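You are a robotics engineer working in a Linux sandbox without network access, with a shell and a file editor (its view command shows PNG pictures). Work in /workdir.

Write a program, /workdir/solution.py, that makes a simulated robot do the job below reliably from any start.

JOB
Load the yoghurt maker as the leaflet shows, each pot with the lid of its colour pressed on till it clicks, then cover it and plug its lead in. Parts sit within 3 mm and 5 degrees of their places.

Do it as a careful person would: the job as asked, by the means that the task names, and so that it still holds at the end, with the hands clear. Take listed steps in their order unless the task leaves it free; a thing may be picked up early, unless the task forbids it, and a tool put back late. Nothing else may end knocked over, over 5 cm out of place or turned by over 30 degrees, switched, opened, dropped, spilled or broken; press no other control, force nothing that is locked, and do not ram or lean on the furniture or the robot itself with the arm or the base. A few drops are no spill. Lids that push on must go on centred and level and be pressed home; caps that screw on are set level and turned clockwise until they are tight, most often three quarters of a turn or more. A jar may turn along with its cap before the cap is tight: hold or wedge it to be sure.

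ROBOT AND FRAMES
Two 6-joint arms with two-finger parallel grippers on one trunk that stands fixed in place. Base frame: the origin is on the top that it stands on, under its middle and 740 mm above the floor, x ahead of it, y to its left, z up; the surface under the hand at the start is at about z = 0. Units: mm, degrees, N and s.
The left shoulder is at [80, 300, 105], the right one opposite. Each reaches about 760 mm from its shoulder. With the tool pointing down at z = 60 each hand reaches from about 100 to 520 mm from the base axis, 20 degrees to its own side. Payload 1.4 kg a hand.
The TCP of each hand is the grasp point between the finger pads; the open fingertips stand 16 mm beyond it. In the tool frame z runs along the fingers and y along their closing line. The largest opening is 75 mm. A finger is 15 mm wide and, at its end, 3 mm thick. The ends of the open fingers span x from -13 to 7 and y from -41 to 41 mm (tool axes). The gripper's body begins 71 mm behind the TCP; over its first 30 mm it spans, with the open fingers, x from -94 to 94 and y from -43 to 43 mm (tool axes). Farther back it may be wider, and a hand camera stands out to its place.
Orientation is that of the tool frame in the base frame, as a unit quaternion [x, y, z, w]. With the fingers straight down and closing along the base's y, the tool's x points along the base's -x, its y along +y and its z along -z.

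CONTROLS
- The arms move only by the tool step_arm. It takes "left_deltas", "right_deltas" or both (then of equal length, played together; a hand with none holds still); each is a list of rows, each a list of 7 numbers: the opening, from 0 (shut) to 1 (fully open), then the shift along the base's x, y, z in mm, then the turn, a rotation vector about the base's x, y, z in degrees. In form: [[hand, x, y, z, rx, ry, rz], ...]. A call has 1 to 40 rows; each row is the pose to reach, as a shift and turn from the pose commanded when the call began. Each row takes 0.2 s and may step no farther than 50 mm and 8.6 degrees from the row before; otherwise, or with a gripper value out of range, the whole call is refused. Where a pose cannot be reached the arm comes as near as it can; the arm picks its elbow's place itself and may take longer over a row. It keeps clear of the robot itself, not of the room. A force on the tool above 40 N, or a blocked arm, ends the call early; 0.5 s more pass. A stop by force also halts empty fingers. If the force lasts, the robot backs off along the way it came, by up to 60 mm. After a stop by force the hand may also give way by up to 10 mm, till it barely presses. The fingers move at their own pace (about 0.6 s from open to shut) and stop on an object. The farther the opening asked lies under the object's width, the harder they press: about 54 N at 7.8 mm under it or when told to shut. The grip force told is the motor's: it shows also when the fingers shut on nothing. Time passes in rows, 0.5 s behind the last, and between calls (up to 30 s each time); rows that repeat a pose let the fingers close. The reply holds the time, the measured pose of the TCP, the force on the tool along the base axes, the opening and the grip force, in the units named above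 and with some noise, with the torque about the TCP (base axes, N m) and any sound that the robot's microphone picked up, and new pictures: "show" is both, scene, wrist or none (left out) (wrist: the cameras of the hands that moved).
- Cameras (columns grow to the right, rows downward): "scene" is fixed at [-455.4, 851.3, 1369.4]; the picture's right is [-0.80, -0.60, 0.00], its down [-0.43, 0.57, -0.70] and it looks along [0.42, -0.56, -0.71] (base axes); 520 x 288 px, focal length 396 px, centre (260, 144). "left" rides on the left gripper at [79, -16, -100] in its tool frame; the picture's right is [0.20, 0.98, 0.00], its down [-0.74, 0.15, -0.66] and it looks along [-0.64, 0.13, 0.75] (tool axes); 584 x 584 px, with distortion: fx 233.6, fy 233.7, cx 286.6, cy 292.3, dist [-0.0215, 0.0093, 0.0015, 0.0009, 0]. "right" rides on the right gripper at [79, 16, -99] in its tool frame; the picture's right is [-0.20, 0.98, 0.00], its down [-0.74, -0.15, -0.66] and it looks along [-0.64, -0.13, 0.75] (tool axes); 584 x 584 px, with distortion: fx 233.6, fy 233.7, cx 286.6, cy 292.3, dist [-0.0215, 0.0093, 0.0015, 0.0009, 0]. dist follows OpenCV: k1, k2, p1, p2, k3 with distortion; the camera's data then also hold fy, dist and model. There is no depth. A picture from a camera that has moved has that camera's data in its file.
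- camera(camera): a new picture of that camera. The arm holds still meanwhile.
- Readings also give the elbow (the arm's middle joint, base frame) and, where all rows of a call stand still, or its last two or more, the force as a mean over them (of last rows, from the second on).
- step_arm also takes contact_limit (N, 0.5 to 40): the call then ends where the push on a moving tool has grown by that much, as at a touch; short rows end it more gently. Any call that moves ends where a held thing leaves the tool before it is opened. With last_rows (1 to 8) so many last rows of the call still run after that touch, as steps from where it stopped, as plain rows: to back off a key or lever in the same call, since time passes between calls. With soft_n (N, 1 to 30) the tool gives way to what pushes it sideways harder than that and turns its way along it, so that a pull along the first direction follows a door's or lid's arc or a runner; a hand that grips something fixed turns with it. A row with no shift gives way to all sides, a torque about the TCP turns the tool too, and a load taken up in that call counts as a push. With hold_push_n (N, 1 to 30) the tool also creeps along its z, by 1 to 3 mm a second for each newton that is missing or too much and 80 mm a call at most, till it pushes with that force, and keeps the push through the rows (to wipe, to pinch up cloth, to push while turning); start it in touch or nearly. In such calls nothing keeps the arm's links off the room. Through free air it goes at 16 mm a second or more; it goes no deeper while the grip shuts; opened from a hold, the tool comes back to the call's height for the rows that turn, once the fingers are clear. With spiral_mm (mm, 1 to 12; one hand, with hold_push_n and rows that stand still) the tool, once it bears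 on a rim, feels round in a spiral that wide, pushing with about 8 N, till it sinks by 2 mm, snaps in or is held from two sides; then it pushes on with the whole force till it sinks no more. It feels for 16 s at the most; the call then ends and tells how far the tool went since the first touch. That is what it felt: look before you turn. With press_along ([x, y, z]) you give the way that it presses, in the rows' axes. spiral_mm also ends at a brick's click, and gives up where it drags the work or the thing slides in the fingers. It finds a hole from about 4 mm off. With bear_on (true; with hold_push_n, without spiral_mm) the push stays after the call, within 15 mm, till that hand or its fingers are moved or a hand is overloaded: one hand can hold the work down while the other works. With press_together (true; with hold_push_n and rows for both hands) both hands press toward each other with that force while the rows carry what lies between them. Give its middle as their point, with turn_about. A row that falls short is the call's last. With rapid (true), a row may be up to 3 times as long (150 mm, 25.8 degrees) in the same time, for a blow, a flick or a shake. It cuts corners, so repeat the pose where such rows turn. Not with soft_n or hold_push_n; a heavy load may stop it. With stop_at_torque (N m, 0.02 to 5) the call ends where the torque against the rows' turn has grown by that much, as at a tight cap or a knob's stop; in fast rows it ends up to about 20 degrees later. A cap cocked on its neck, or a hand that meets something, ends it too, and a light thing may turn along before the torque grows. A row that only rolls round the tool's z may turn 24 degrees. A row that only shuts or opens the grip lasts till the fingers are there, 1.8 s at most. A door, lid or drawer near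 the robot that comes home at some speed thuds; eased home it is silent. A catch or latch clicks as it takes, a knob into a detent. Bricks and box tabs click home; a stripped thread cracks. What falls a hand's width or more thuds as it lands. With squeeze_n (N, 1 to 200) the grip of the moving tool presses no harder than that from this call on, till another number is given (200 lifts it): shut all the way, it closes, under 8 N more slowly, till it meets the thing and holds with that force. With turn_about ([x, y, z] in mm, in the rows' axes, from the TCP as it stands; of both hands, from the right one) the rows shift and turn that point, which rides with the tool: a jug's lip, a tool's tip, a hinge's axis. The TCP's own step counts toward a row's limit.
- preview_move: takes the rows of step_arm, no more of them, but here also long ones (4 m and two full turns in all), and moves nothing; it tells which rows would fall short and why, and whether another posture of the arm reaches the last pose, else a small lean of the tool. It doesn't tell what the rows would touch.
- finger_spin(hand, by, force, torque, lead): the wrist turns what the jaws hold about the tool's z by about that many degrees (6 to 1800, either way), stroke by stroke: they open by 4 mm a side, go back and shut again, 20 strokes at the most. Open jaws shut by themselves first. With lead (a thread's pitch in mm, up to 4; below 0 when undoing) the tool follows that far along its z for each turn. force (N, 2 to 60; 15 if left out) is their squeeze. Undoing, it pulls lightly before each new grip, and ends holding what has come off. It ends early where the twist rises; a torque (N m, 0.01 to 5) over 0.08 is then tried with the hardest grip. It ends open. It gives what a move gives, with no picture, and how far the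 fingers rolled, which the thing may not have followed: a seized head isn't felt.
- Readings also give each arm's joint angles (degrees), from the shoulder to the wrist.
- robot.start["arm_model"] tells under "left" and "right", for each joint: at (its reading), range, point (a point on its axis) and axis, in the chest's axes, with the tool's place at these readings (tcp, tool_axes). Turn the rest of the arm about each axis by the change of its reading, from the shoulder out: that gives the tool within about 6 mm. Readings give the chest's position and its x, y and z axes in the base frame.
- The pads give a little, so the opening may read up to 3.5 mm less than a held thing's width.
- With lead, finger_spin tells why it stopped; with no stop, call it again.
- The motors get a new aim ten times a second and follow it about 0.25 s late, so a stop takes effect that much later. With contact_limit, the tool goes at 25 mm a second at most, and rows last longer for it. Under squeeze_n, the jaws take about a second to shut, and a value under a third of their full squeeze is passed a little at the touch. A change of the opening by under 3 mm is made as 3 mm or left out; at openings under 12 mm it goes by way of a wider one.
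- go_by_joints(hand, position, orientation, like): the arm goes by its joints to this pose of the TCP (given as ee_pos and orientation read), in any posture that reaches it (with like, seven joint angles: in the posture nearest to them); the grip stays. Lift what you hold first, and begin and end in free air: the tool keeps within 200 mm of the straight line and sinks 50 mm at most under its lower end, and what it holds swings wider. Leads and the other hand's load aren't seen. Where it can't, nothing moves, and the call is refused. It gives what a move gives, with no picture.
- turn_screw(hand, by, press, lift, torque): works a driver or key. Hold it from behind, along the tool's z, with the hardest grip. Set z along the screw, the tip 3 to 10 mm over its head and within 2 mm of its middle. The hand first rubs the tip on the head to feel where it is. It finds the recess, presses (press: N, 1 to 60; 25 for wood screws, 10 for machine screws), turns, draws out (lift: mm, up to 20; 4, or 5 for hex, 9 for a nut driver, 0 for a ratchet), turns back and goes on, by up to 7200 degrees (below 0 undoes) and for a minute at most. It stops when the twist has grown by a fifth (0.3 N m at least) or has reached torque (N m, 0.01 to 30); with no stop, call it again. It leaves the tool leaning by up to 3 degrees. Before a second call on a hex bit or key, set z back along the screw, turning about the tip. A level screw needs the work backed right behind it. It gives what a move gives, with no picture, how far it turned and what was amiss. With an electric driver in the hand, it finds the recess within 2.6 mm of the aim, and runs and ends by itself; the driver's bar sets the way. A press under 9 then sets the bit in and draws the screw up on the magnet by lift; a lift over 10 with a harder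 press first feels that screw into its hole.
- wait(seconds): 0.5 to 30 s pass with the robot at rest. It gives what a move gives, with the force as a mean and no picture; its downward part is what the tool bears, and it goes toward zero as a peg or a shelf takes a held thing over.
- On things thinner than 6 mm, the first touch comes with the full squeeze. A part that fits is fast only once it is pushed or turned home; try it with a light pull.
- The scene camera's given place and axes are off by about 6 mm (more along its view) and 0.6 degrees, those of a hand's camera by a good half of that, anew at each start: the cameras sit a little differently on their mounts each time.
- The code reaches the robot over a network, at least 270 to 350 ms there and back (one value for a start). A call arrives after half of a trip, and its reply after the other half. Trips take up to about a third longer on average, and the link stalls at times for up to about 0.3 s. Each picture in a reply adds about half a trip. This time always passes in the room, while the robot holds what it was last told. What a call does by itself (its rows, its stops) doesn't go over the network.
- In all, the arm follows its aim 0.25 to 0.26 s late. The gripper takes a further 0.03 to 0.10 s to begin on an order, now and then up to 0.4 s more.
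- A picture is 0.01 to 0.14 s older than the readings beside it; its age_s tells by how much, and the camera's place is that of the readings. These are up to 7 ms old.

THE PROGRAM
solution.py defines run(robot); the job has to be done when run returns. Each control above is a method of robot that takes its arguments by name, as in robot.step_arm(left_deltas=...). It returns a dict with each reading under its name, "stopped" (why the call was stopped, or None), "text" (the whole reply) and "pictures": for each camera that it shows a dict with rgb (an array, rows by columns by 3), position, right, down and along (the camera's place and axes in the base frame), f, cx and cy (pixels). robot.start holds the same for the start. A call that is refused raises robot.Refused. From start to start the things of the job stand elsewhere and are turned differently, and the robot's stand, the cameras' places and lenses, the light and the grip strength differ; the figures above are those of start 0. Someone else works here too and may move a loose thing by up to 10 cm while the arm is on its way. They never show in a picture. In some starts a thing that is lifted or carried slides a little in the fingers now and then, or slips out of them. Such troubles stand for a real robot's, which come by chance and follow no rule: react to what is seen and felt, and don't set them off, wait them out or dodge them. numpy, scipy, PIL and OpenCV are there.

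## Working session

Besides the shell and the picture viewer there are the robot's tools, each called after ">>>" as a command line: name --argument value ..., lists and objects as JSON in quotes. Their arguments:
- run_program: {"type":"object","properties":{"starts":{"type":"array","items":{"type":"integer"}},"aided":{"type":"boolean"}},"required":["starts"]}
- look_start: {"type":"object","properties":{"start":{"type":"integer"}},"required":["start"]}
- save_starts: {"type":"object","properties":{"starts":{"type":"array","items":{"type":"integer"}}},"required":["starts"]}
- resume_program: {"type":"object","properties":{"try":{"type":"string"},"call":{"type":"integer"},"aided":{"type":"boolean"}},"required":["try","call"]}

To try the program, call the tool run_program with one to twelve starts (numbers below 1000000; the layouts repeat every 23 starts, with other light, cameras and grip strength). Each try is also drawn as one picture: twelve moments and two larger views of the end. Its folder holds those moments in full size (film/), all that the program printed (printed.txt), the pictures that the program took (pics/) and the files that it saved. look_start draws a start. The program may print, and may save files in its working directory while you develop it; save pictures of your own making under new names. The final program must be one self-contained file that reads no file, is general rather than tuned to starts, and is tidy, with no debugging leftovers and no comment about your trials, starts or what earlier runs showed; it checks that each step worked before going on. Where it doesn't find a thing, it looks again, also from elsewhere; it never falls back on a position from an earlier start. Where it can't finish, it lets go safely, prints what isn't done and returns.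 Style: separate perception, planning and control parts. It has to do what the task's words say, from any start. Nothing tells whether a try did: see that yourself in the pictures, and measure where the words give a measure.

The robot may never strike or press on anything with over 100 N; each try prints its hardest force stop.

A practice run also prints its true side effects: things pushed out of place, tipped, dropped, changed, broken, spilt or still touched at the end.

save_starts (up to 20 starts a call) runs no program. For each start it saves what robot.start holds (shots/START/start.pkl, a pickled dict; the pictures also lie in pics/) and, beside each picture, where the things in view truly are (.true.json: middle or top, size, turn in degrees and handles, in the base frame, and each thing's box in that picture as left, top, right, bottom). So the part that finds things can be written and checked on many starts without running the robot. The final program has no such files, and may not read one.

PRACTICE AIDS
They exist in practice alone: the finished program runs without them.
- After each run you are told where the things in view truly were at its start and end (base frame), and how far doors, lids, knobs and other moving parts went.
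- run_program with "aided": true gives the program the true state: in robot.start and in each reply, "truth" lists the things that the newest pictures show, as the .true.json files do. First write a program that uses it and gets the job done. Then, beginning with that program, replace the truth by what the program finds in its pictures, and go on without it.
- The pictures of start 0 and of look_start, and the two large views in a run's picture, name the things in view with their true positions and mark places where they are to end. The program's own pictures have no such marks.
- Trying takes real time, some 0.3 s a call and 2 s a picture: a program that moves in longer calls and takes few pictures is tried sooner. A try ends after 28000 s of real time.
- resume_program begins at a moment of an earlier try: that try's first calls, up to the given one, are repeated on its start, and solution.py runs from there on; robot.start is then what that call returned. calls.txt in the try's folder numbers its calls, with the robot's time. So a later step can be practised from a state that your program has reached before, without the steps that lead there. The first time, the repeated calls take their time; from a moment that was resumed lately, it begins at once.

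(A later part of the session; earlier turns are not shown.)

>>> run_program --starts '[53,47,49,50,51,55,56,57,61]' --aided true

```text
start 53: the program ran to its end; ended at 1499 s after 803 calls; force stops 0; side effects: none; picture: runs/056_start53/film.png
truly, at the start (base frame, mm): yoghurt maker middle [396.0, 180.0, 26.0], turned -135.0 degrees; plain yoghurt pot middle [318.0, -160.0, 32.0], turned -103.0 degrees; damson yoghurt pot middle [184.0, 212.0, 32.0], turned 165.0 degrees; quince yoghurt pot middle [221.0, 94.0, 32.0], turned -159.0 degrees; damson yoghurt pot middle [86.0, -82.0, 32.0], turned -55.0 degrees; damson yoghurt pot middle [195.0, -1.0, 32.0], turned -28.0 degrees; quince yoghurt pot middle [304.0, -29.0, 32.0], turned -100.0 degrees; clear cover middle [752.0, 298.0, 42.0], turned -136.0 degrees; white pot lid middle [540.0, 694.0, 8.0], turned -22.0 degrees; purple pot lid middle [593.0, 391.0, 8.0], turned 68.0 degrees; yellow pot lid middle [318.0, 345.0, 8.0], turned -51.0 degrees; purple pot lid middle [651.0, 505.0, 8.0], turned 123.0 degrees; yellow pot lid middle [390.0, -78.0, 8.0], turned -95.0 degrees; purple pot lid middle [592.0, 104.0, 8.0], turned -11.0 degrees; yellow pot lid middle [471.0, 499.0, 8.0], turned 29.0 degrees; lead plug middle [464.0, 356.0, 8.0], turned 45.0 degrees
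truly, at the end (base frame, mm): yoghurt maker middle [396.0, 180.0, 26.0], turned -135.0 degrees; plain yoghurt pot middle [393.0, 173.0, 56.0], turned -64.0 degrees; damson yoghurt pot middle [461.0, 155.0, 56.0], turned 147.0 degrees; quince yoghurt pot middle [443.0, 224.0, 56.0], turned -102.0 degrees; damson yoghurt pot middle [342.0, 123.0, 56.0], turned 44.0 degrees; quince yoghurt pot middle [410.0, 104.0, 56.0], turned -165.0 degrees; damson yoghurt pot middle [373.0, 243.0, 56.0], turned -1.0 degrees; quince yoghurt pot middle [323.0, 192.0, 56.0], turned -83.0 degrees; clear cover middle [393.0, 172.0, 86.0], turned -158.0 degrees; white pot lid middle [393.0, 173.0, 84.0], turned -99.0 degrees; purple pot lid middle [373.0, 243.0, 84.0], turned 17.0 degrees; yellow pot lid middle [443.0, 224.0, 84.0], turned -43.0 degrees; purple pot lid middle [461.0, 155.0, 84.0], turned 82.0 degrees; yellow pot lid middle [410.0, 104.0, 84.0], turned -90.0 degrees; purple pot lid middle [342.0, 123.0, 84.0], turned -39.0 degrees; yellow pot lid middle [323.0, 192.0, 84.0], turned -36.0 degrees
The maker is loaded, covered and plugged in.
calls 803 time 1499.1 cpu 179

start 47: the program ran to its end; ended at 1166 s after 618 calls; force stops 0; side effects: none; picture: runs/056_start47/film.png
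truly, at the start (base frame, mm): yoghurt maker middle [352.0, -292.0, 26.0], turned -90.0 degrees; plain yoghurt pot middle [429.0, -564.0, 32.0], turned 51.0 degrees; damson yoghurt pot middle [263.0, -489.0, 32.0], turned 25.0 degrees; quince yoghurt pot middle [430.0, -472.0, 32.0], turned -16.0 degrees; damson yoghurt pot middle [538.0, -400.0, 32.0], turned -42.0 degrees; quince yoghurt pot middle [140.0, -585.0, 32.0], turned 128.0 degrees; damson yoghurt pot middle [405.0, -678.0, 32.0], turned -62.0 degrees; quince yoghurt pot middle [534.0, -484.0, 32.0], turned 98.0 degrees; clear cover middle [544.0, 38.0, 42.0], turned -92.0 degrees; white pot lid middle [363.0, 59.0, 8.0], turned -93.0 degrees; purple pot lid middle [136.0, 169.0, 8.0], turned -114.0 degrees; yellow pot lid middle [143.0, -206.0, 8.0], turned 25.0 degrees; purple pot lid middle [150.0, -69.0, 8.0], turned -96.0 degrees; yellow pot lid middle [234.0, -595.0, 8.0], turned 26.0 degrees; purple pot lid middle [293.0, -50.0, 8.0], turned -109.0 degrees; yellow pot lid middle [314.0, 162.0, 8.0], turned 149.0 degrees
truly, at the end (base frame, mm): yoghurt maker middle [353.0, -293.0, 26.0], turned -90.0 degrees; plain yoghurt pot middle [355.0, -300.0, 56.0], turned 86.0 degrees; damson yoghurt pot middle [292.0, -264.0, 56.0], turned 77.0 degrees; quince yoghurt pot middle [354.0, -229.0, 56.0], turned 7.0 degrees; damson yoghurt pot middle [355.0, -372.0, 56.0], turned -89.0 degrees; quince yoghurt pot middle [292.0, -336.0, 56.0], turned -151.0 degrees; damson yoghurt pot middle [417.0, -264.0, 56.0], turned -9.0 degrees; quince yoghurt pot middle [417.0, -336.0, 56.0], turned 114.0 degrees; clear cover middle [356.0, -301.0, 86.0], turned -127.0 degrees; white pot lid middle [355.0,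 -300.0, 84.0], turned -143.0 degrees; purple pot lid middle [417.0, -264.0, 84.0], turned 140.0 degrees; yellow pot lid middle [417.0, -336.0, 84.0], turned 7.0 degrees; purple pot lid middle [355.0, -372.0, 84.0], turned 150.0 degrees; yellow pot lid middle [354.0, -229.0, 84.0], turned 83.0 degrees; purple pot lid middle [292.0, -264.0, 84.0], turned -147.0 degrees; yellow pot lid middle [292.0, -336.0, 84.0], turned 93.0 degrees
The maker is loaded, covered and plugged in.
calls 618 time 1165.8 cpu 148

start 49: the program ran to its end; ended at 1773 s after 822 calls; force stops 1, the hardest at 42 N; side effects: none; picture: runs/056_start49/film.png
truly, at the start (base frame, mm): yoghurt maker middle [352.0, -292.0, 26.0], turned -90.0 degrees; plain yoghurt pot middle [268.0, -570.0, 32.0], turned -29.0 degrees; damson yoghurt pot middle [162.0, -516.0, 32.0], turned -13.0 degrees; quince yoghurt pot middle [168.0, -254.0, 32.0], turned 81.0 degrees; damson yoghurt pot middle [366.0, -696.0, 32.0], turned -35.0 degrees; quince yoghurt pot middle [369.0, -478.0, 32.0], turned 169.0 degrees; damson yoghurt pot middle [514.0, -545.0, 32.0], turned 32.0 degrees; quince yoghurt pot middle [534.0, -308.0, 32.0], turned -168.0 degrees; clear cover middle [514.0, 60.0, 42.0], turned -89.0 degrees; white pot lid middle [309.0, 71.0, 8.0], turned -92.0 degrees; purple pot lid middle [240.0, 245.0, 8.0], turned -107.0 degrees; yellow pot lid middle [115.0, -67.0, 8.0], turned -110.0 degrees; purple pot lid middle [189.0, 29.0, 8.0], turned -19.0 degrees; yellow pot lid middle [624.0, -633.0, 8.0], turned -169.0 degrees; purple pot lid middle [333.0, -2.0, 8.0], turned -92.0 degrees; yellow pot lid middle [385.0, 216.0, 8.0], turned -100.0 degrees
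truly, at the end (base frame, mm): yoghurt maker middle [353.0, -292.0, 26.0], turned -90.0 degrees; plain yoghurt pot middle [355.0, -300.0, 56.0], turned 23.0 degrees; damson yoghurt pot middle [295.0, -253.0, 63.0], turned 25.0 degrees; quince yoghurt pot middle [417.0, -335.0, 56.0], turned 83.0 degrees; damson yoghurt pot middle [355.0, -371.0, 56.0], turned -41.0 degrees; quince yoghurt pot middle [356.0, -229.0, 56.0], turned -162.0 degrees; damson yoghurt pot middle [419.0, -264.0, 56.0], turned 66.0 degrees; quince yoghurt pot middle [353.0, 201.0, 27.0], turned 151.0 degrees; clear cover middle [514.0, 60.0, 42.0], turned -89.0 degrees; white pot lid middle [355.0, -300.0, 84.0], turned -148.0 degrees; purple pot lid middle [419.0, -264.0, 84.0], turned -172.0 degrees; yellow pot lid middle [356.0, -229.0, 84.0], turned 172.0 degrees; purple pot lid middle [298.0, -232.0, 82.0], turned -111.0 degrees; yellow pot lid middle [557.0, -601.0, 8.0], turned -157.0 degrees; purple pot lid middle [355.0, -371.0, 84.0], turned 178.0 degrees; yellow pot lid middle [367.0, 226.0, 27.0], turned 151.0 degrees
523 lid_pot ('yellow', 3) the lid does not click
643 lid_pot ('yellow', 3) the lid does not click
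689 lid_pot ('yellow', 3) the lid does not click
739 lid_pot ('yellow', 3) the lid does not click
805 lid_pot ('yellow', 3) the lid does not click
Could not press a yellow lid on the pot in well 3: the lid does not click.
Not done: press a yellow lid on the pot in well 3; press a yellow lid on the pot in well 5; put the cover on; plug the lead in.
calls 822 time 1772.6 cpu 366

start 50: the program ran to its end; ended at 1228 s after 675 calls; force stops 0; side effects: none; picture: runs/056_start50/film.png
truly, at the start (base frame, mm): yoghurt maker middle [352.0, -292.0, 26.0], turned -90.0 degrees; plain yoghurt pot middle [170.0, -315.0, 32.0], turned 54.0 degrees; damson yoghurt pot middle [165.0, -687.0, 32.0], turned 104.0 degrees; quince yoghurt pot middle [252.0, -481.0, 32.0], turned -87.0 degrees; damson yoghurt pot middle [509.0, -620.0, 32.0], turned -8.0 degrees; quince yoghurt pot middle [137.0, -503.0, 32.0], turned 89.0 degrees; damson yoghurt pot middle [555.0, -540.0, 32.0], turned -72.0 degrees; quince yoghurt pot middle [471.0, -469.0, 32.0], turned -76.0 degrees; clear cover middle [556.0, 63.0, 42.0], turned -94.0 degrees; white pot lid middle [355.0, 71.0, 8.0], turned -74.0 degrees; purple pot lid middle [168.0, -33.0, 8.0], turned 158.0 degrees; yellow pot lid middle [274.0, -55.0, 8.0], turned -116.0 degrees; purple pot lid middle [149.0, -127.0, 8.0], turned -153.0 degrees; yellow pot lid middle [361.0, -688.0, 8.0], turned 153.0 degrees; purple pot lid middle [328.0, 227.0, 8.0], turned -125.0 degrees; yellow pot lid middle [142.0, 118.0, 8.0], turned -148.0 degrees
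truly, at the end (base frame, mm): yoghurt maker middle [353.0, -293.0, 26.0], turned -90.0 degrees; damson yoghurt pot middle [292.0, -265.0, 56.0], turned 173.0 degrees; quince yoghurt pot middle [294.0, -335.0, 56.0], turned -35.0 degrees; damson yoghurt pot middle [354.0, -372.0, 56.0], turned 29.0 degrees; clear cover middle [356.0, -301.0, 86.0], turned -131.0 degrees; purple pot lid middle [292.0, -265.0, 84.0], turned 98.0 degrees; purple pot lid middle [354.0, -372.0, 84.0], turned 114.0 degrees; yellow pot lid middle [416.0, -336.0, 84.0], turned -161.0 degrees; yellow pot lid middle [294.0, -335.0, 84.0], turned 139.0 degrees
281 load_pot ('yellow', 5) the right arm was stopped
The maker is loaded, covered and plugged in.
calls 675 time 1227.6 cpu 142

start 51: the program ran to its end; ended at 1222 s after 631 calls; force stops 0; side effects: none; picture: runs/056_start51/film.png
truly, at the start (base frame, mm): yoghurt maker middle [352.0, -292.0, 26.0], turned -90.0 degrees; plain yoghurt pot middle [532.0, -361.0, 32.0], turned -27.0 degrees; damson yoghurt pot middle [90.0, -455.0, 32.0], turned 109.0 degrees; quince yoghurt pot middle [362.0, -486.0, 32.0], turned 130.0 degrees; damson yoghurt pot middle [429.0, -604.0, 32.0], turned -25.0 degrees; quince yoghurt pot middle [523.0, -482.0, 32.0], turned 93.0 degrees; damson yoghurt pot middle [256.0, -715.0, 32.0], turned 170.0 degrees; clear cover middle [533.0, 70.0, 42.0], turned -94.0 degrees; white pot lid middle [163.0, 35.0, 8.0], turned -141.0 degrees; purple pot lid middle [197.0, 155.0, 8.0], turned -84.0 degrees; yellow pot lid middle [162.0, -85.0, 8.0], turned 109.0 degrees; purple pot lid middle [261.0, 60.0, 8.0], turned -77.0 degrees; yellow pot lid middle [218.0, -563.0,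 8.0], turned 150.0 degrees; purple pot lid middle [292.0, 223.0, 8.0], turned 158.0 degrees; yellow pot lid middle [338.0, 116.0, 8.0], turned -88.0 degrees; lead plug middle [277.0, -120.0, 8.0], turned 90.0 degrees
truly, at the end (base frame, mm): yoghurt maker middle [353.0, -293.0, 26.0], turned -90.0 degrees; damson yoghurt pot middle [354.0, -372.0, 56.0], turned -29.0 degrees; quince yoghurt pot middle [293.0, -335.0, 56.0], turned 121.0 degrees; quince yoghurt pot middle [418.0, -335.0, 56.0], turned 57.0 degrees; clear cover middle [356.0, -301.0, 86.0], turned -134.0 degrees; purple pot lid middle [354.0, -372.0, 84.0], turned 155.0 degrees; yellow pot lid middle [293.0, -335.0, 84.0], turned -143.0 degrees; yellow pot lid middle [418.0, -335.0, 84.0], turned -152.0 degrees
The maker is loaded, covered and plugged in.
calls 631 time 1221.4 cpu 169

start 55: the program ran to its end; ended at 1660 s after 842 calls; force stops 0; side effects: none; picture: runs/056_start55/film.png
truly, at the start (base frame, mm): yoghurt maker middle [396.0, 110.0, 26.0], turned -135.0 degrees; plain yoghurt pot middle [109.0, 110.0, 32.0], turned -56.0 degrees; damson yoghurt pot middle [291.0, -62.0, 32.0], turned 173.0 degrees; quince yoghurt pot middle [222.0, 211.0, 32.0], turned 41.0 degrees; damson yoghurt pot middle [514.0, -17.0, 32.0], turned -114.0 degrees; quince yoghurt pot middle [138.0, 5.0, 32.0], turned -174.0 degrees; damson yoghurt pot middle [196.0, -99.0, 32.0], turned -152.0 degrees; quince yoghurt pot middle [49.0, -88.0, 32.0], turned -69.0 degrees; clear cover middle [769.0, 231.0, 42.0], turned -129.0 degrees; white pot lid middle [323.0, 357.0, 8.0], turned 145.0 degrees; purple pot lid middle [579.0, 367.0, 8.0], turned -170.0 degrees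; yellow pot lid middle [435.0, 488.0, 8.0], turned 160.0 degrees; purple pot lid middle [494.0, 588.0, 8.0], turned 84.0 degrees; yellow pot lid middle [331.0, -174.0, 8.0], turned 150.0 degrees; purple pot lid middle [664.0, 406.0, 8.0], turned 48.0 degrees; yellow pot lid middle [678.0, 576.0, 8.0], turned -106.0 degrees
truly, at the end (base frame, mm): yoghurt maker middle [396.0, 110.0, 26.0], turned -135.0 degrees; plain yoghurt pot middle [391.0, 102.0, 56.0], turned -9.0 degrees; damson yoghurt pot middle [373.0, 172.0, 56.0], turned -166.0 degrees; quince yoghurt pot middle [323.0, 120.0, 56.0], turned -9.0 degrees; damson yoghurt pot middle [463.0, 83.0, 56.0], turned -108.0 degrees; quince yoghurt pot middle [442.0, 153.0, 56.0], turned -150.0 degrees; damson yoghurt pot middle [341.0, 53.0, 56.0], turned -122.0 degrees; quince yoghurt pot middle [412.0, 33.0, 56.0], turned -95.0 degrees; clear cover middle [393.0, 102.0, 86.0], turned -141.0 degrees; white pot lid middle [391.0, 102.0, 84.0], turned 87.0 degrees; purple pot lid middle [373.0, 172.0, 84.0], turned 159.0 degrees; yellow pot lid middle [442.0, 153.0, 84.0], turned 81.0 degrees; purple pot lid middle [341.0, 53.0, 84.0], turned 8.0 degrees; yellow pot lid middle [323.0, 120.0, 84.0], turned 177.0 degrees; purple pot lid middle [463.0, 83.0, 84.0], turned -5.0 degrees; yellow pot lid middle [412.0, 33.0, 84.0], turned -167.0 degrees
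43 load_pot ('white', 0) the left arm was stopped
392 lid_pot ('white', 0) no white lid is to be found within reach
715 put_cover_on () the left arm was stopped
The maker is loaded, covered and plugged in.
calls 842 time 1659.5 cpu 183

start 56: the program ran to its end; ended at 1809 s after 1039 calls; force stops 0; side effects: none; picture: runs/056_start56/film.png
truly, at the start (base frame, mm): yoghurt maker middle [352.0, -292.0, 26.0], turned -90.0 degrees; plain yoghurt pot middle [152.0, -487.0, 32.0], turned 11.0 degrees; damson yoghurt pot middle [169.0, -310.0, 32.0], turned 91.0 degrees; quince yoghurt pot middle [407.0, -480.0, 32.0], turned 51.0 degrees; damson yoghurt pot middle [491.0, -627.0, 32.0], turned 115.0 degrees; quince yoghurt pot middle [74.0, -573.0, 32.0], turned -100.0 degrees; damson yoghurt pot middle [538.0, -536.0, 32.0], turned -105.0 degrees; quince yoghurt pot middle [548.0, -245.0, 32.0], turned 21.0 degrees; clear cover middle [521.0, 30.0, 42.0], turned -94.0 degrees; white pot lid middle [331.0, 276.0, 8.0], turned -127.0 degrees; purple pot lid middle [73.0, 136.0, 8.0], turned -176.0 degrees; yellow pot lid middle [252.0, -51.0, 8.0], turned -83.0 degrees; purple pot lid middle [115.0, -45.0, 8.0], turned -66.0 degrees; yellow pot lid middle [267.0, -700.0, 8.0], turned -163.0 degrees; purple pot lid middle [138.0, -158.0, 8.0], turned 68.0 degrees; yellow pot lid middle [345.0, 91.0, 8.0], turned -96.0 degrees
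truly, at the end (base frame, mm): 
481 lid_pot ('yellow', 1) the right arm was stopped
643 lid_pot ('yellow', 5) the yellow lid does not go down into its place
741 lid_pot ('yellow', 5) the yellow lid does not go down into its place
839 lid_pot ('yellow', 5) the yellow lid does not go down into its place
934 lid_pot ('yellow', 5) the yellow lid does not go down into its place
1025 lid_pot ('yellow', 5) the yellow lid does not go down into its place
Could not press a yellow lid on the pot in well 5: the yellow lid does not go down into its place.
Not done: press a yellow lid on the pot in well 5; put the cover on; plug the lead in.
calls 1039 time 1809.0 cpu 224

start 57: the program ran to its end; ended at 1417 s after 748 calls; force stops 0; side effects: none; picture: runs/056_start57/film.png
truly, at the start (base frame, mm): yoghurt maker middle [352.0, -292.0, 26.0], turned -90.0 degrees; plain yoghurt pot middle [494.0, -510.0, 32.0], turned -171.0 degrees; damson yoghurt pot middle [286.0, -485.0, 32.0], turned 113.0 degrees; quince yoghurt pot middle [153.0, -444.0, 32.0], turned -16.0 degrees; damson yoghurt pot middle [583.0, -641.0, 32.0], turned 98.0 degrees; quince yoghurt pot middle [205.0, -616.0, 32.0], turned -87.0 degrees; damson yoghurt pot middle [372.0, -700.0, 32.0], turned 150.0 degrees; quince yoghurt pot middle [390.0, -547.0, 32.0], turned 150.0 degrees; clear cover middle [543.0, 47.0, 42.0], turned -90.0 degrees; white pot lid middle [298.0, 54.0, 8.0], turned -75.0 degrees; purple pot lid middle [257.0, 216.0, 8.0], turned 38.0 degrees; yellow pot lid middle [154.0, -120.0, 8.0], turned 151.0 degrees; purple pot lid middle [401.0, 245.0, 8.0], turned -167.0 degrees; yellow pot lid middle [88.0, -598.0, 8.0], turned 75.0 degrees; purple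 pot lid middle [283.0, -36.0, 8.0], turned -93.0 degrees; yellow pot lid middle [104.0, 56.0, 8.0], turned 72.0 degrees
truly, at the end (base frame, mm): yoghurt maker middle [353.0, -293.0, 26.0], turned -90.0 degrees; plain yoghurt pot middle [355.0, -300.0, 56.0], turned -145.0 degrees; damson yoghurt pot middle [294.0, -265.0, 56.0], turned 162.0 degrees; quince yoghurt pot middle [417.0, -335.0, 56.0], turned 66.0 degrees; damson yoghurt pot middle [417.0, -264.0, 56.0], turned 125.0 degrees; quince yoghurt pot middle [355.0, -229.0, 56.0], turned -23.0 degrees; damson yoghurt pot middle [355.0, -372.0, 56.0], turned 143.0 degrees; quince yoghurt pot middle [294.0, -335.0, 56.0], turned -165.0 degrees; clear cover middle [359.0, -299.0, 91.0], turned -126.0 degrees; white pot lid middle [355.0, -300.0, 84.0], turned -131.0 degrees; purple pot lid middle [355.0, -372.0, 84.0], turned -31.0 degrees; yellow pot lid middle [294.0, -335.0, 84.0], turned 111.0 degrees; purple pot lid middle [417.0, -264.0, 84.0], turned 43.0 degrees; yellow pot lid middle [355.0, -229.0, 84.0], turned 158.0 degrees; purple pot lid middle [294.0, -265.0, 84.0], turned -133.0 degrees; yellow pot lid middle [417.0, -335.0, 84.0], turned -17.0 degrees
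159 load_pot ('purple', 6) the right arm was stopped
492 lid_pot ('purple', 6) the right arm was stopped
The maker is loaded, covered and plugged in.
calls 748 time 1416.9 cpu 168

start 61: the program ran to its end; ended at 1435 s after 669 calls; force stops 0; side effects: none; picture: runs/056_start61/film.png
truly, at the start (base frame, mm): yoghurt maker middle [352.0, -292.0, 26.0], turned -90.0 degrees; plain yoghurt pot middle [536.0, -409.0, 32.0], turned 123.0 degrees; damson yoghurt pot middle [360.0, -554.0, 32.0], turned -113.0 degrees; quince yoghurt pot middle [459.0, -586.0, 32.0], turned -12.0 degrees; damson yoghurt pot middle [407.0, -703.0, 32.0], turned 42.0 degrees; quince yoghurt pot middle [171.0, -498.0, 32.0], turned 54.0 degrees; damson yoghurt pot middle [251.0, -767.0, 32.0], turned 162.0 degrees; quince yoghurt pot middle [543.0, -516.0, 32.0], turned -117.0 degrees; clear cover middle [521.0, 58.0, 42.0], turned -101.0 degrees; white pot lid middle [165.0, -154.0, 8.0], turned -150.0 degrees; purple pot lid middle [225.0, 130.0, 8.0], turned -27.0 degrees; yellow pot lid middle [162.0, -271.0, 8.0], turned -134.0 degrees; purple pot lid middle [258.0, -30.0, 8.0], turned 155.0 degrees; yellow pot lid middle [438.0, -474.0, 8.0], turned -94.0 degrees; purple pot lid middle [341.0, -12.0, 8.0], turned -88.0 degrees; yellow pot lid middle [338.0, 104.0, 8.0], turned 24.0 degrees
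truly, at the end (base frame, mm): yoghurt maker middle [353.0, -293.0, 26.0], turned -90.0 degrees; plain yoghurt pot middle [354.0, -300.0, 56.0], turned 135.0 degrees; damson yoghurt pot middle [292.0, -265.0, 56.0], turned -64.0 degrees; quince yoghurt pot middle [292.0, -336.0, 56.0], turned 31.0 degrees; damson yoghurt pot middle [416.0, -264.0, 56.0], turned 97.0 degrees; quince yoghurt pot middle [355.0, -229.0, 56.0], turned 113.0 degrees; damson yoghurt pot middle [355.0, -372.0, 56.0], turned 170.0 degrees; quince yoghurt pot middle [416.0, -336.0, 56.0], turned -99.0 degrees; clear cover middle [357.0, -300.0, 86.0], turned -135.0 degrees; white pot lid middle [354.0, -300.0, 84.0], turned -174.0 degrees; purple pot lid middle [416.0, -264.0, 84.0], turned -90.0 degrees; yellow pot lid middle [416.0, -336.0, 84.0], turned -151.0 degrees; purple pot lid middle [292.0, -265.0, 84.0], turned 110.0 degrees; yellow pot lid middle [355.0, -229.0, 84.0], turned -86.0 degrees; purple pot lid middle [355.0, -372.0, 84.0], turned -177.0 degrees; yellow pot lid middle [292.0, -336.0, 84.0], turned -25.0 degrees
The maker is loaded, covered and plugged in.
calls 669 time 1434.5 cpu 264
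```

```bash
cd /workdir && n=$(grep "STEP 14" runs/056_start49/trace.txt | cut -d' ' -f1); W=190 ./trc 056_start49 $n 570 | head -90
```

```text
482 940s  admit True 1.00/46 [ 0.3 -0.3 -1. ] ([ 355., -229.,   76.]), 0)
482 940s STEP 14 lid_pot ('yellow', 3) cpu128
482 940s plan 2 fit right yellow lid [383.8 228.    0. ] t40/0 [ 295.  -332.9   77.1] 7.26
484 949s  drift 0.71
484 949s  confirm yellow lid True [378.3 225.6   4.5] 1.00/47 ([385., 216.,   0.]), 0)
484 949s plan 1 fit right yellow lid [378.3 225.6   4.5] t45/0 [ 295.  -332.9   77.1] 7.11
487 955s  drift 0.58
487 955s  confirm yellow lid True [378.2 224.8   7.6] 0.85/41 ([385., 216.,   0.]), 0)
494 965s  sink 0.28 off [-0.6  0.3] F [-2.1 -4.   0.9]
498 971s  drift 0.57
498 971s  load [ 1.4 -0.  13.9] pitch 42.78 lean 2.25 [378.5 225.4  63.3] 1.00/37 1.00/37 w 54.2 ([386., 218.,  55.]), 0)
500 981s  load [-0.1  0.2 14.3] pitch 42.28 lean 0.73 [ 298.9 -334.1  119.6] 0.89/33 0.95/36 w 54.2 ([ 296., -338.,  118.]), 1)
500 981s  maker True [ 357.1 -294.4    0.8] 90.98 0.77/295 n2 ([ 357.2, -302.5,    0. ]), 90.0)
502 986s  load [ 0.5  0.3 14.4] pitch 42.69 lean 1.08 [ 292.6 -331.   108.2] 0.97/37 0.97/37 w 54.2 ([ 290., -335.,  107.]), 3)
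502 986s  maker True [ 357.6 -293.6    1.2] 91.19 0.75/264 n2 ([ 357.2, -302.5,    0. ]), 90.0)
507 993s  load [ 0.8  0.4 14.2] pitch 42.75 lean 0.32 [ 295.6 -330.4   97.2] 1.00/38 1.00/38 w 54.2 ([ 293., -334.,   95.]), 1)
507 993s  maker True [ 357.6 -293.5    1.4] 91.26 0.73/240 n2 ([ 357.2, -302.5,    0. ]), 90.0)
512 1000s  sink 0.88 off [ 1.5 -1.1] F [-5.4 -0.3  5.8]
513 1002s   bear 6 [ 0.5  0.1 -1.8  0.1  0.2 -0. ] [-1.9  0.1  7.7] False
514 1003s   bear 9 [-0.3  0.  -2.6  0.  -0.1 -0.2] [-3.8  0.  14.5] False
515 1004s ! right hand : row 2 (row 2: the arm would meet the robot's body; short by 3.0 mm and 1.0 degrees)
515 1004s   bear 12 [-0.1 -0.2 -3.3  0.5  0.1 -0.2] [-9.9  0.2 22.1] False
516 1006s ! right hand : row 1 (row 1: the arm would meet the robot's body; short by 6.0 mm and 1.0 degrees)
516 1006s   bear 15 [-0.1 -0.2 -3.3  0.5  0.1 -0.2] [-10.5   0.5  21.5] False
517 1007s ! right hand : row 1 (row 1: the arm would meet the robot's body; short by 6.0 mm and 1.0 degrees)
517 1007s   bear 18 [-0.1 -0.2 -3.3  0.5  0.1 -0.2] [-10.   -0.3  22. ] False
518 1008s ! right hand : row 1 (row 1: the arm would meet the robot's body; short by 6.0 mm and 1.0 degrees)
518 1008s   bear 21 [-0.1 -0.2 -3.3  0.5  0.1 -0.2] [-10.7   0.1  21.4] False
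519 1009s ! right hand : row 1 (row 1: the arm would meet the robot's body; short by 5.0 mm and 1.0 degrees)
519 1009s   bear 24 [-0.1 -0.2 -3.3  0.5  0.1 -0.2] [-9.9  0.  20.9] False
520 1010s ! right hand : row 1 (row 1: the arm would meet the robot's body; short by 5.0 mm and 1.0 degrees)
520 1010s   bear 27 [-0.1 -0.2 -3.4  0.5  0.1 -0.2] [-9.3  0.  21.2] False
521 1011s ! right hand : row 1 (row 1: the arm would meet the robot's body; short by 6.0 mm and 1.0 degrees)
521 1011s   bear 30 [-0.1 -0.2 -3.4  0.5  0.1 -0.2] [-9.2 -0.7 22.3] False
522 1012s ! right hand : row 1 (row 1: the arm would meet the robot's body; short by 7.0 mm and 1.0 degrees)
522 1012s   bear 33 [-0.1 -0.2 -3.4  0.6  0.1 -0.2] [-9.3  0.5 21.9] False
523 1014s   bear 0 [-0.6  0.  -3.9  0.4 -0.1  0.1] [-9.2 -0.1 23.6] False
523 1014s TROUBLE lid_pot the lid does not click
525 1017s ! heard: snap
526 1026s ! right hand : row 39 (row 39: the arm can't take that pose from this posture; short by 4.0 mm and 0.0 degrees)
529 1031s  load [ 0.8  0.4 14.2] pitch 42.75 lean 3.01 [356.7 221.8  20.9] 0.03/1 0.13/5 w 53.8 ([362., 213.,  20.]), 91)
537 1043s  sink 11.59 off [0.1 0.8] F [-1.6 -6.  16.1]
543 1052s plan 2 fit right yellow lid [378.7 225.4   0. ] t45/0 [ 296.  -330.8   77.9] 7.09
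547 1058s  confirm yellow lid False [378.7 225.4   0. ] 0.38/18 ([367., 226.,  19.]), 89)
547 1058s plan 1 drag right yellow lid [ 635.  -626.5    0. ] t52/90 [ 565.5 -587.     0. ] 14.3
548 1062s ! right hand : row 1 (row 1: the arm can't take that pose from this posture; short by 6.0 mm and 2.0 degrees)
554 1082s  confirm yellow lid True [ 632.6 -625.7    4.2] 1.00/46 ([ 624., -633.,    0.]), 0)
554 1082s plan 1 drag right yellow lid [ 632.6 -625.7    4.2] t52/-90 [ 563.  -586.2    4.2] 14.2
555 1082s ! right hand would fall short: row 15, 16, 17, 18 (row 15: joint 6 at its end (1 is at the shoulder); short by 25.0 mm and 150.0 degrees; another posture of the arm reaches the las
559 1104s  confirm yellow lid True [ 634.  -624.4    3.6] 0.98/46 ([ 624., -633.,    0.]), 0)
```

```bash
cd /workdir && grep -m2 "would meet" runs/056_start49/trace.txt | cut -c1-400; grep -h "fall short\|out of reach" runs/056_start49/trace.txt | head -3 | cut -c1-400; n=$(grep "STEP 15" runs/056_start56/trace.txt | cut -d' ' -f1); W=190 ./trc 056_start56 $n 650 | head -70; W=190 ./trc 056_start56 470 490
```

```text
515 1004s ! right hand out of reach, approached as far as the arm can: row 2 (row 2: the arm would meet the robot's body; short by 3.0 mm and 1.0 degrees)
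516 1006s ! right hand out of reach, approached as far as the arm can: row 1 (row 1: the arm would meet the robot's body; short by 6.0 mm and 1.0 degrees)
515 1004s ! right hand out of reach, approached as far as the arm can: row 2 (row 2: the arm would meet the robot's body; short by 3.0 mm and 1.0 degrees)
516 1006s ! right hand out of reach, approached as far as the arm can: row 1 (row 1: the arm would meet the robot's body; short by 6.0 mm and 1.0 degrees)
517 1007s ! right hand out of reach, approached as far as the arm can: row 1 (row 1: the arm would meet the robot's body; short by 6.0 mm and 1.0 degrees)
551 1061s  admit True 1.00/46 [-0.1 -0.4 -0.4] ([ 292., -335.,   76.]), 0)
551 1061s STEP 15 lid_pot ('yellow', 5) cpu171
551 1061s plan 0
551 1061s lookout [ 458.3 -296.3   -0.2]
553 1066s plan 0
553 1066s lookout [ 320. -300.    0.]
555 1070s plan 0
555 1070s lookout [ 243.8 -116.2    0. ]
557 1076s plan 1 fit right yellow lid [255.9  -6.    0. ] t15/0 [ 430.9 -332.6   76.3] 3.56
559 1085s  confirm yellow lid True [255.   -5.6   2. ] 1.00/46 ([244.,  -8.,   0.]), 180)
559 1085s plan 1 fit right yellow lid [255.   -5.6   2. ] t15/0 [ 430.9 -332.6   76.3] 3.56
562 1092s  drift 0.71
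562 1092s  confirm yellow lid True [253.7  -3.7   2.2] 1.00/47 ([244.,  -8.,   0.]), 180)
568 1100s  sink -0.32 off [ 0.1 -0.7] F [-0.2  0.7  1.6]
572 1106s  load [-0.7  0.1 11.8] pitch 14.93 lean 0.21 [253.   -0.5  60.7] 1.00/36 1.00/36 w 54.8 ([243.,  -4.,  57.]), 180)
574 1112s  load [-1.   0.3 12. ] pitch 15.28 lean 0.16 [ 432.3 -334.3  116.8] 1.00/36 1.00/36 w 54.8 ([ 418., -337.,  116.]), 179)
574 1112s  maker True [ 368.5 -297.5   -0.1] 90.44 0.61/239 n2 ([ 357.2, -302.5,    0. ]), 90.0)
576 1116s  load [-1.   0.3 12.1] pitch 15.07 lean 0.55 [ 429.4 -334.1  105.9] 1.00/36 1.00/36 w 54.8 ([ 415., -337.,  104.]), 180)
576 1116s  maker True [ 368.5 -297.9    0.1] 90.47 0.61/239 n2 ([ 357.2, -302.5,    0. ]), 90.0)
578 1118s  drift 0.64
578 1118s  load [-1.   0.4 12.1] pitch 14.92 lean 0.12 [ 431.2 -333.8   98.1] 1.00/36 1.00/36 w 54.8 ([ 417., -337.,   97.]), 180)
578 1118s  maker True [ 368.1 -297.3    0. ] 90.57 0.63/238 n2 ([ 357.2, -302.5,    0. ]), 90.0)
582 1124s  sink 11.18 off [-1.1  0.1] F [ 0.4 -0.4 17.7]
583 1125s   bear 0 [ 0.   0.8 12.4 -0.2 -0.1 -0.2] [-3.1 -0.1 -1.8] False
585 1127s  load [-1.2  0.4 12.4] pitch 15.17 lean 0.68 [ 434.3 -332.1   99.9] 1.00/36 1.00/36 w 54.8 ([ 420., -336.,   99.]), 179)
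585 1127s  maker True [ 368.3 -296.8    0.1] 90.72 0.63/239 n2 ([ 357.2, -302.5,    0. ]), 90.0)
588 1131s  load [-1.2  0.4 12.4] pitch 15.01 lean 0.62 [ 431.2 -331.4   98.8] 1.00/36 1.00/36 w 54.8 ([ 417., -335.,   98.]), 179)
588 1131s  maker True [ 368.4 -296.9   -0.3] 90.54 0.64/246 n2 ([ 357.2, -302.5,    0. ]), 90.0)
593 1138s  sink 11.56 off [-0.5 -0.1] F [ 1.6 -0.6 14.9]
594 1140s   bear 0 [-0.2  0.1 12.3 -0.1 -0.4  0.1] [-2.   0.7 -0.7] False
596 1142s  load [-1.3  0.4 12.4] pitch 15.15 lean 0.01 [ 429.7 -333.    99.3] 1.00/36 1.00/36 w 54.8 ([ 415., -334.,   98.]), 180)
596 1142s  maker True [ 368.3 -298.6    0.2] 90.24 0.61/239 n2 ([ 357.2, -302.5,    0. ]), 90.0)
604 1152s  sink 10.12 off [-1.9 -0.3] F [-2.3  1.2 21.4]
605 1154s   bear 0 [-1.8 -0.8 11.8 -0.1  0.1  0.1] [0.9 0.7 5.5] False
607 1156s  drift 0.65
607 1156s  load [-1.3  0.4 12.4] pitch 15.19 lean 0.99 [ 434.4 -330.9   99.8] 1.00/36 1.00/36 w 54.8 ([ 420., -334.,   99.]), 179)
607 1156s  maker True [ 368.4 -296.8    0. ] 90.51 0.61/230 n2 ([ 357.2, -302.5,    0. ]), 90.0)
612 1163s  load [-1.2  0.4 12.3] pitch 15.13 lean 0.68 [ 430.5 -335.1   95.4] 1.00/36 1.00/36 w 54.8 ([ 416., -337.,   95.]), 179)
612 1163s  maker True [ 368.5 -298.5   -0.3] 90.28 0.62/238 n2 ([ 357.2, -302.5,    0. ]), 90.0)
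616 1168s  sink 11.19 off [-1.1  0. ] F [-1.   1.2 15.8]
617 1170s   bear 0 [-0.5 -0.2 12.  -0.1  0.5 -0.2] [-4.2  0.4  5.7] False
619 1172s  load [-1.3  0.4 12.4] pitch 15.11 lean 0.55 [ 435.8 -338.4   97.4] 1.00/36 1.00/36 w 54.8 ([ 422., -340.,   96.]), 179)
619 1172s  maker True [ 368.1 -298.7    0. ] 90.42 0.62/229 n2 ([ 357.2, -302.5,    0. ]), 90.0)
625 1180s  load [-1.3  0.4 12.4] pitch 14.97 lean 0.53 [ 428.7 -334.    98.2] 1.00/36 1.00/36 w 54.8 ([ 414., -337.,   97.]), 179)
625 1180s  maker True [ 368.3 -297.4   -0. ] 90.48 0.57/227 n2 ([ 357.2, -302.5,    0. ]), 90.0)
630 1186s  sink 11.09 off [-0.6 -0. ] F [ 0.1 -0.1 14.9]
631 1188s   bear 0 [ 0.5  0.6 12.5 -0.2 -0.4  0.5] [-1.   0.  -0.2] False
633 1190s  load [-1.3  0.4 12.4] pitch 15.05 lean 0.05 [ 427.1 -332.5   98.5] 1.00/36 1.00/36 w 54.8 ([ 412., -335.,   97.]), 180)
633 1190s  maker True [ 368.9 -297.4    0. ] 90.17 0.61/246 n2 ([ 357.2, -302.5,    0. ]), 90.0)
635 1193s  load [-1.3  0.4 12.4] pitch 15.07 lean 0.33 [ 433.9 -333.7  100.1] 1.00/36 1.00/36 w 54.8 ([ 419., -336.,   99.]), 179)
635 1193s  maker True [ 368.3 -297.9   -0.1] 90.28 0.60/228 n2 ([ 357.2, -302.5,    0. ]), 90.0)
641 1201s  sink 10.31 off [-1.1  0. ] F [-0.7  0.2 22.1]
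642 1202s   bear 0 [-0.6 -1.2 11.8 -0.1  0.2  0. ] [-3.   0.3  2.5] False
643 1204s TROUBLE lid_pot the yellow lid does not go down into its place
647 1213s  drift 0.65
647 1213s  load [-1.2  0.4 12.3] pitch 14.76 lean 0.32 [253.7  -1.2  35.6] 1.00/36 1.00/36 w 54.8 ([241.,  -5.,  34.]), 180)
471 913s  drift 0.65
471 913s  confirm yellow lid True [264.9 -47.7   0.3] 1.00/47 ([252., -51.,   0.]), 0)
476 920s  sink 0.12 off [0.1 0.1] F [-0.7 -0.1  0.5]
480 926s  drift 0.67
480 926s  load [-0.1  0.1 12.4] pitch 14.04 lean 0.77 [261.5 -48.5  59.8] 1.00/36 1.00/36 w 54.8 ([250., -52.,  58.]), 0)
481 928s ! heard: thud | stopped in row 9 (right hand): the held thing left the tool; the commanded pose is now the measured one
481 928s TROUBLE lid_pot the right arm was stopped
483 931s plan 2 fit right yellow lid [ 281.1 -702.2    0. ] t15/0 [ 368.2 -226.4   76.4] 3.63
485 944s  drift 0.93
485 944s  confirm yellow lid True [ 283.5 -700.1    2.4] 0.98/45 ([ 267., -700.,    0.]), 0)
485 944s plan 1 fit right yellow lid [ 283.5 -700.1    2.4] t15/0 [ 368.2 -226.4   76.4] 3.63
488 951s  confirm yellow lid True [ 282.9 -701.6    4. ] 1.00/46 ([ 267., -700.,    0.]), 0)
```

```bash
cd /workdir && n=$(grep "STEP 16" runs/056_start57/trace.txt | cut -d' ' -f1); W=190 ./trc 056_start57 $n 760 | head -60
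```

```text
633 1218s  admit True 0.96/44 [-0.1 -0.9 -1.3] ([ 417., -335.,   76.]), 0)
633 1218s STEP 16 put_cover_on () cpu163
633 1218s plan 1 fit right cover [547.4  40.1   0. ] t40/0 [ 354.3 -302.8   45.3] 3.24
636 1228s  confirm cover True [543.8  41.9   7.1] 1.00/42 ([543.,  47.,   0.]), 0)
636 1228s plan 1 fit right cover [543.8  41.9   7.1] t40/0 [ 354.3 -302.8   45.3] 3.24
639 1233s  confirm cover True [542.2  43.7   8.7] 1.00/42 ([543.,  47.,   0.]), 0)
646 1242s  sink -0.15 off [0.2 0.1] F [4.2 3.2 0.1]
651 1250s  load [-0.1 -0.1 76.1] pitch 39.33 lean 0.24 [541.1  41.5  52. ] 1.00/26 1.00/26 w 31.1 ([541.,  47.,  45.]), 0)
654 1264s  load [ 0.1 -0.1 76. ] pitch 39.18 lean 0.67 [ 351.8 -304.7  140.7] 0.96/25 0.96/25 w 31.1 ([ 354., -300.,  139.]), 1)
654 1264s  maker True [ 356.5 -304.3   -0.1] 89.45 0.77/207 n2 ([ 357.2, -301.5,    0. ]), 90.0)
656 1268s  load [ 0.  -0.2 76. ] pitch 39.34 lean 2.06 [ 347.2 -305.2  109.5] 1.00/26 1.00/26 w 31.1 ([ 350., -301.,  107.]), 2)
656 1268s  maker True [ 356.5 -303.9    0.8] 89.44 0.76/218 n2 ([ 357.2, -301.5,    0. ]), 90.0)
659 1272s  load [ 0.1 -0.2 76. ] pitch 39.26 lean 0.09 [ 356.5 -304.2  103.1] 1.00/26 1.00/26 w 31.1 ([ 358., -300.,  101.]), 0)
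659 1272s  maker True [ 356.2 -303.4    1. ] 89.59 0.73/205 n2 ([ 357.2, -301.5,    0. ]), 90.0)
670 1286s  sink 4.39 off [-1.   0.2] F [-9.2  0.3  7. ]
671 1287s   bear 0 [-0.9  0.3  4.7 -0.1  0.   0. ] [-6.1 -0.7  2. ] False
673 1290s  load [ 0.1 -0.2 76. ] pitch 39.18 lean 1.4 [ 363.4 -303.6  109.6] 1.00/26 1.00/26 w 31.1 ([ 364., -300.,  107.]), 2)
673 1290s  maker True [ 356.7 -303.4    0.4] 89.68 0.76/209 n2 ([ 357.2, -301.5,    0. ]), 90.0)
676 1294s  load [ 0.2 -0.2 76. ] pitch 38.99 lean 0.24 [ 357.5 -303.2  103.4] 1.00/26 1.00/26 w 31.1 ([ 359., -300.,  101.]), 1)
676 1294s  maker True [ 357.  -303.6    0.1] 89.85 0.75/212 n2 ([ 357.2, -301.5,    0. ]), 90.0)
686 1307s  sink 4.26 off [-2.6  0.3] F [-6.6  1.3 14. ]
687 1309s   bear 0 [-2.7 -0.8  5.1  0.2  0.2 -0.2] [-2.4  0.4  0.5] False
689 1312s  load [ 0.6 -0.2 75.8] pitch 38.38 lean 0.65 [ 358.8 -302.4  105.2] 1.00/26 1.00/26 w 31.1 ([ 361., -300.,  103.]), 2)
689 1312s  maker True [ 357.2 -302.8    0.2] 89.85 0.74/207 n2 ([ 357.2, -301.5,    0. ]), 90.0)
701 1328s  sink 3.32 off [-0.3 -0.4] F [-9.  -6.1 15.1]
705 1335s  drift 1.03
705 1335s  admit True 0.93/41 [ 0.6 -0.3  5.4] ([ 359., -299.,   49.]), 3)
705 1335s STEP 17 plug_in () cpu166
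707 1341s  confirm plug True [ 274.8 -122.2    2.9] 0.90/46 None
709 1347s  drift 0.77
709 1347s  confirm plug True [ 277.5 -123.5   -0.3] 0.94/45 None
716 1356s  sink 0.36 off [0.9 0.2] F [0.2 0.2 0.7]
720 1362s  load [-1.  -0.3  9.3] pitch 0.2 lean 0.04 [ 277.4 -123.4   38.9] 0.94/17 0.94/17 w 19.0 None
722 1370s  load [-0.9 -0.3  9.2] pitch 0.21 lean 1.65 [ 357.6 -119.8   42.4] 0.94/17 0.94/17 w 19.0 None
722 1370s  socket True [ 354.9 -171.7    0.2] 0.82/45 0.80/44
725 1374s  load [-0.9 -0.3  9.2] pitch 0.21 lean 2.02 [ 354.6 -135.1   27.7] 0.88/15 0.88/15 w 19.0 None
725 1374s  socket True [ 356.4 -171.6    0.2] 0.83/40 0.83/40
732 1383s  sink -0.27 off [-0.1 -0.3] F [-0.4  0.3  1.7]
733 1384s   bear 1 [ 0.5 11.7  0.1 -0.3 -0.5  0.2] [-0.6  0.3  0.3] False
734 1386s   bear 3 [ 0.5  8.4  0.3 -0.8 -0.2 -0.3] [-3.  2.  0.] False
735 1388s   bear 6 [ 0.7  6.1 -3.1 -0.   0.1 -0.3] [-1.1  5.4 -2.8] False
736 1389s   bear 6 [ 0.7  5.6 -1.9  0.1  0.2 -0.1] [0.  9.2 1.1] False
737 1390s   bear 6 [ 0.2  5.  -0.8  0.1  0.1 -0.1] [0.3 9.7 6.3] False
738 1392s   bear 9 [ 0.5  3.9 -0.9  0.3  0.3 -0.5] [-1.3 11.4  6.5] False
739 1394s   bear 12 [ 0.5  2.8 -1.5  0.5  0.3 -0.9] [-0.3 16.1  7.7] False
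740 1395s   bear 15 [ 0.1 -0.7 -2.1  0.2  0.7 -1.2] [-4.9 14.9  2.4] False
741 1397s ! heard: snap
741 1397s   bear 18 [-0.2 -6.  -1.8 -0.   0.4 -1.5] [-2.1 15.7  7.1] True
742 1400s   bear 0 [ 0.5 -2.1 -1.3  1.   0.2 -0.6] [-1.9  3.8  2. ] True
746 1407s  drift 0.75
746 1407s  admit True 0.62/31 [-0.5 -2.5  0.3] None
```

```bash
cd /workdir
cat > tmp/s1.py <<'E'
import pickle,sys,glob,re,numpy as np
np.set_printoptions(precision=2,suppress=True,linewidth=200)
V,log=pickle.load(open('runs/056_start57/views.pkl','rb'))
for n,o in log:
    if (666<=n<=671 or 682<=n<=687 or 697<=n<=702) and 'right_ee_pos' in o: print(n,o['right_ee_pos'],o['right_ft_force'],o['right_wrist_torque'])
for d in sorted(glob.glob('runs/04[0-2]_*')+glob.glob('runs/05[26]_*')):
    L=open(d+'/trace.txt').read().split('STEP 16')
    if len(L)<2: continue
    L=L[1].split('STEP 17')[0].split('\n')
    k=[i for i,l in enumerate(L) if ' maker ' in l]
    if not k: continue
    print(d[5:],' '.join(re.sub(r'.*sink (\S+) off.* F (.*)',r'\1\2',l) for l in L[k[0]:] if ' sink ' in l),[re.sub(r'.*admit ','',l) for l in L if 'admit' in l])
E
./py tmp/s1.py | sed 's/array//g' | cut -c1-170
```

```text
666 [352.5, -299.8, 146.5] [0.8, 0.3, -0.2] [0.01, 0.07, 0.0]
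667 [351.3, -299.0, 140.5] [1.0, -1.2, 0.0] [0.02, 0.04, 0.02]
668 [352.2, -299.2, 135.3] [0.1, 0.0, -1.1] [0.02, 0.05, 0.03]
669 [351.5, -299.5, 130.4] [-2.9, 0.8, 1.4] [-0.03, -0.12, -0.02]
670 [351.0, -299.1, 128.8] [-9.2, 0.3, 7.0] [-0.03, -0.38, -0.01]
671 [351.1, -299.0, 129.1] [-6.1, -0.7, 2.0] [0.03, -0.16, 0.07]
682 [353.6, -300.1, 143.6] [1.1, -0.3, -0.4] [0.0, 0.05, 0.02]
683 [352.4, -299.6, 137.9] [1.3, -0.2, -1.3] [0.02, 0.06, 0.02]
684 [352.6, -299.9, 132.2] [-1.4, 0.1, 1.3] [-0.04, -0.01, -0.02]
685 [352.1, -299.4, 130.5] [-7.0, 0.6, 8.3] [-0.16, -0.33, -0.07]
686 [350.3, -299.3, 127.8] [-6.6, 1.3, 14.0] [-0.24, 0.29, -0.1]
687 [350.2, -300.4, 128.7] [-2.4, 0.4, 0.5] [-0.07, -0.04, -0.02]
697 [354.1, -295.6, 140.6] [0.7, -0.1, -1.1] [0.01, 0.11, 0.05]
698 [353.8, -296.8, 133.5] [0.8, -0.2, -0.8] [0.07, 0.1, 0.02]
699 [353.7, -296.7, 131.6] [-2.0, -2.5, 5.2] [0.42, 0.15, 0.21]
700 [353.3, -297.0, 130.1] [-7.2, -5.0, 12.3] [0.84, 0.16, 0.36]
701 [353.3, -296.7, 126.8] [-9.0, -6.1, 15.1] [0.86, 0.22, 0.4]
702 [352.8, -297.9, 130.5] [0.0, 0.2, 0.7] [-0.03, -0.02, 0.03]
040_start14 0.79[ 0.3 -0.9  7.7] ['True 0.79/34 [-1.2 -1.4  1.2] (([394., 173.,  44.]), 0)']
040_start15 3.39[-4.3  0.2  5.8] ['True 0.88/38 [-0.7  0.1  1.6] (([ 356., -300.,   44.]), 0)']
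040_start20 1.03[-4.8 -3.1  8.6] ['True 0.82/36 [-0.4 -1.8  1. ] (([ 356., -249.,   44.]), 0)']
040_start21 4.84[-0.9  1.2  9.1] 1.09[-3.2  1.4  5.2] ['True 0.73/32 [-0.9  0.8  2. ] (([470., 158.,  44.]), 0)']
040_start22 1.09[-1.8 -0.5  9.6] ['True 0.75/33 [-1.4  0.2  1.4] (([394., 102.,  44.]), 0)']
040_start3 3.86[-5.  -0.2 10.6] 1.57[-2.1  1.8  5.8] ['True 0.90/38 [-1.1  0.8  0.8] (([ 356., -300.,   44.]), 0)']
040_start38 1.93[-3.5  0.7  5.4] ['True 0.90/38 [-1.   0.2  2. ] (([ 356., -301.,   44.]), 0)']
040_start5 1.94[-1.9  0.8  5.2] ['True 0.90/38 [0.3 0.3 1.3] (([ 357., -301.,   44.]), 0)']
042_start0 0.8[-0.4  1.   5.3] ['True 0.91/40 [-0.1 -1.1  1.4] (([ 298., -297.,   44.]), 0)']
042_start10 2.18[-3.   0.4  5.8] ['True 0.84/37 [-1.4  0.4  1.3] (([ 356., -300.,   44.]), 0)']
042_start20 0.36[-3.5 -1.3 10.7] ['True 0.80/35 [-0.1 -0.9  0.4] (([ 356., -249.,   44.]), 0)']
042_start21 0.47[-2.1  1.3  7.3] ['True 0.81/34 [-1.4 -0.   1.4] (([467., 159.,  44.]), 0)']
042_start22 0.84[ 0.8 -0.9  7.8] ['True 0.73/32 [-0.7 -0.5  1.8] (([394.,  89.,  44.]), 0)']
042_start7 1.58[ 0.3 -0.1  8.8] ['True 0.79/34 [-0.9 -0.2  1.7] (([394., 173.,  44.]), 0)']
042_start8 1.29[-2.9  1.9  7.3] ['True 0.89/39 [-1.   0.8  1.3] (([ 398., -299.,   44.]), 0)']
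042_start9 1.27[ 1.1 -0.9  5.6] ['True 0.73/32 [-1.5  0.   1.6] (([394., 102.,  44.]), 0)']
052_start46 1.36[-5.1  0.3 11.3] ['True 0.86/38 [-1.6 -0.4  1.9] (([ 295., -303.,   44.]), 0)']
052_start48 1.67[-3.5 -2.   5.4] ['True 0.90/38 [-1.  -1.7  1. ] (([ 356., -299.,   44.]), 0)']
052_start52 0.21[-2.6  3.9  8.6] ['True 0.95/42 [-0.1  0.5  1.1] (([ 270., -349.,   44.]), 0)']
052_start54 0.94[-3.2  2.   6.3] ['True 0.89/39 [-0.2 -0.2  1.3] (([ 402., -302.,   44.]), 0)']
052_start58 1.38[-2.5 -0.7  9.6] ['True 0.89/39 [-1.2 -0.   2. ] (([392., 268.,  44.]), 0)']
052_start59 1.39[-1.  -1.4  6.9] ['True 0.72/31 [-0.3  1.1  1.3] (([397., 157.,  44.]), 0)']
052_start60 0.59[ 1.1 -0.7  6.9] ['True 0.74/32 [-0.7 -0.8  0.8] (([392., 175.,  44.]), 0)']
056_start47 0.87[-5.4 -2.3  9.8] ['True 0.93/41 [-0.7 -0.9  1.8] (([ 356., -300.,   44.]), 0)']
056_start50 4.68[-6.4 -0.8  8. ] 0.41[-4.6 -0.6 10. ] ['True 0.93/39 [-0.1  0.5  1.1] (([ 356., -301.,   44.]), 0)']
056_start51 1.43[-3.   0.4  8.9] ['True 0.93/40 [-1.3  0.1  2. ] (([ 356., -300.,   44.]), 0)']
056_start53 0.87[0.7 0.2 8.1] ['True 0.74/31 [0.  0.9 1.5] (([394., 172.,  44.]), 0)']
056_start55 1.51[-0.3  0.4  7. ] ['True 0.70/31 [-1.3  0.5  1.8] (([394., 102.,  44.]), 0)']
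056_start57 4.39[-9.2  0.3  7. ] 4.26[-6.6  1.3 14. ] 3.32[-9.  -6.1 15.1] ['True 0.93/41 [ 0.6 -0.3  5.4] (([ 359., -299.,   49.]), 3)']
056_start61 1.67[-4.2  0.2  6.7] ['True 0.89/39 [-0.3 -0.2  1.8] (([ 357., -300.,   44.]), 0)']
```

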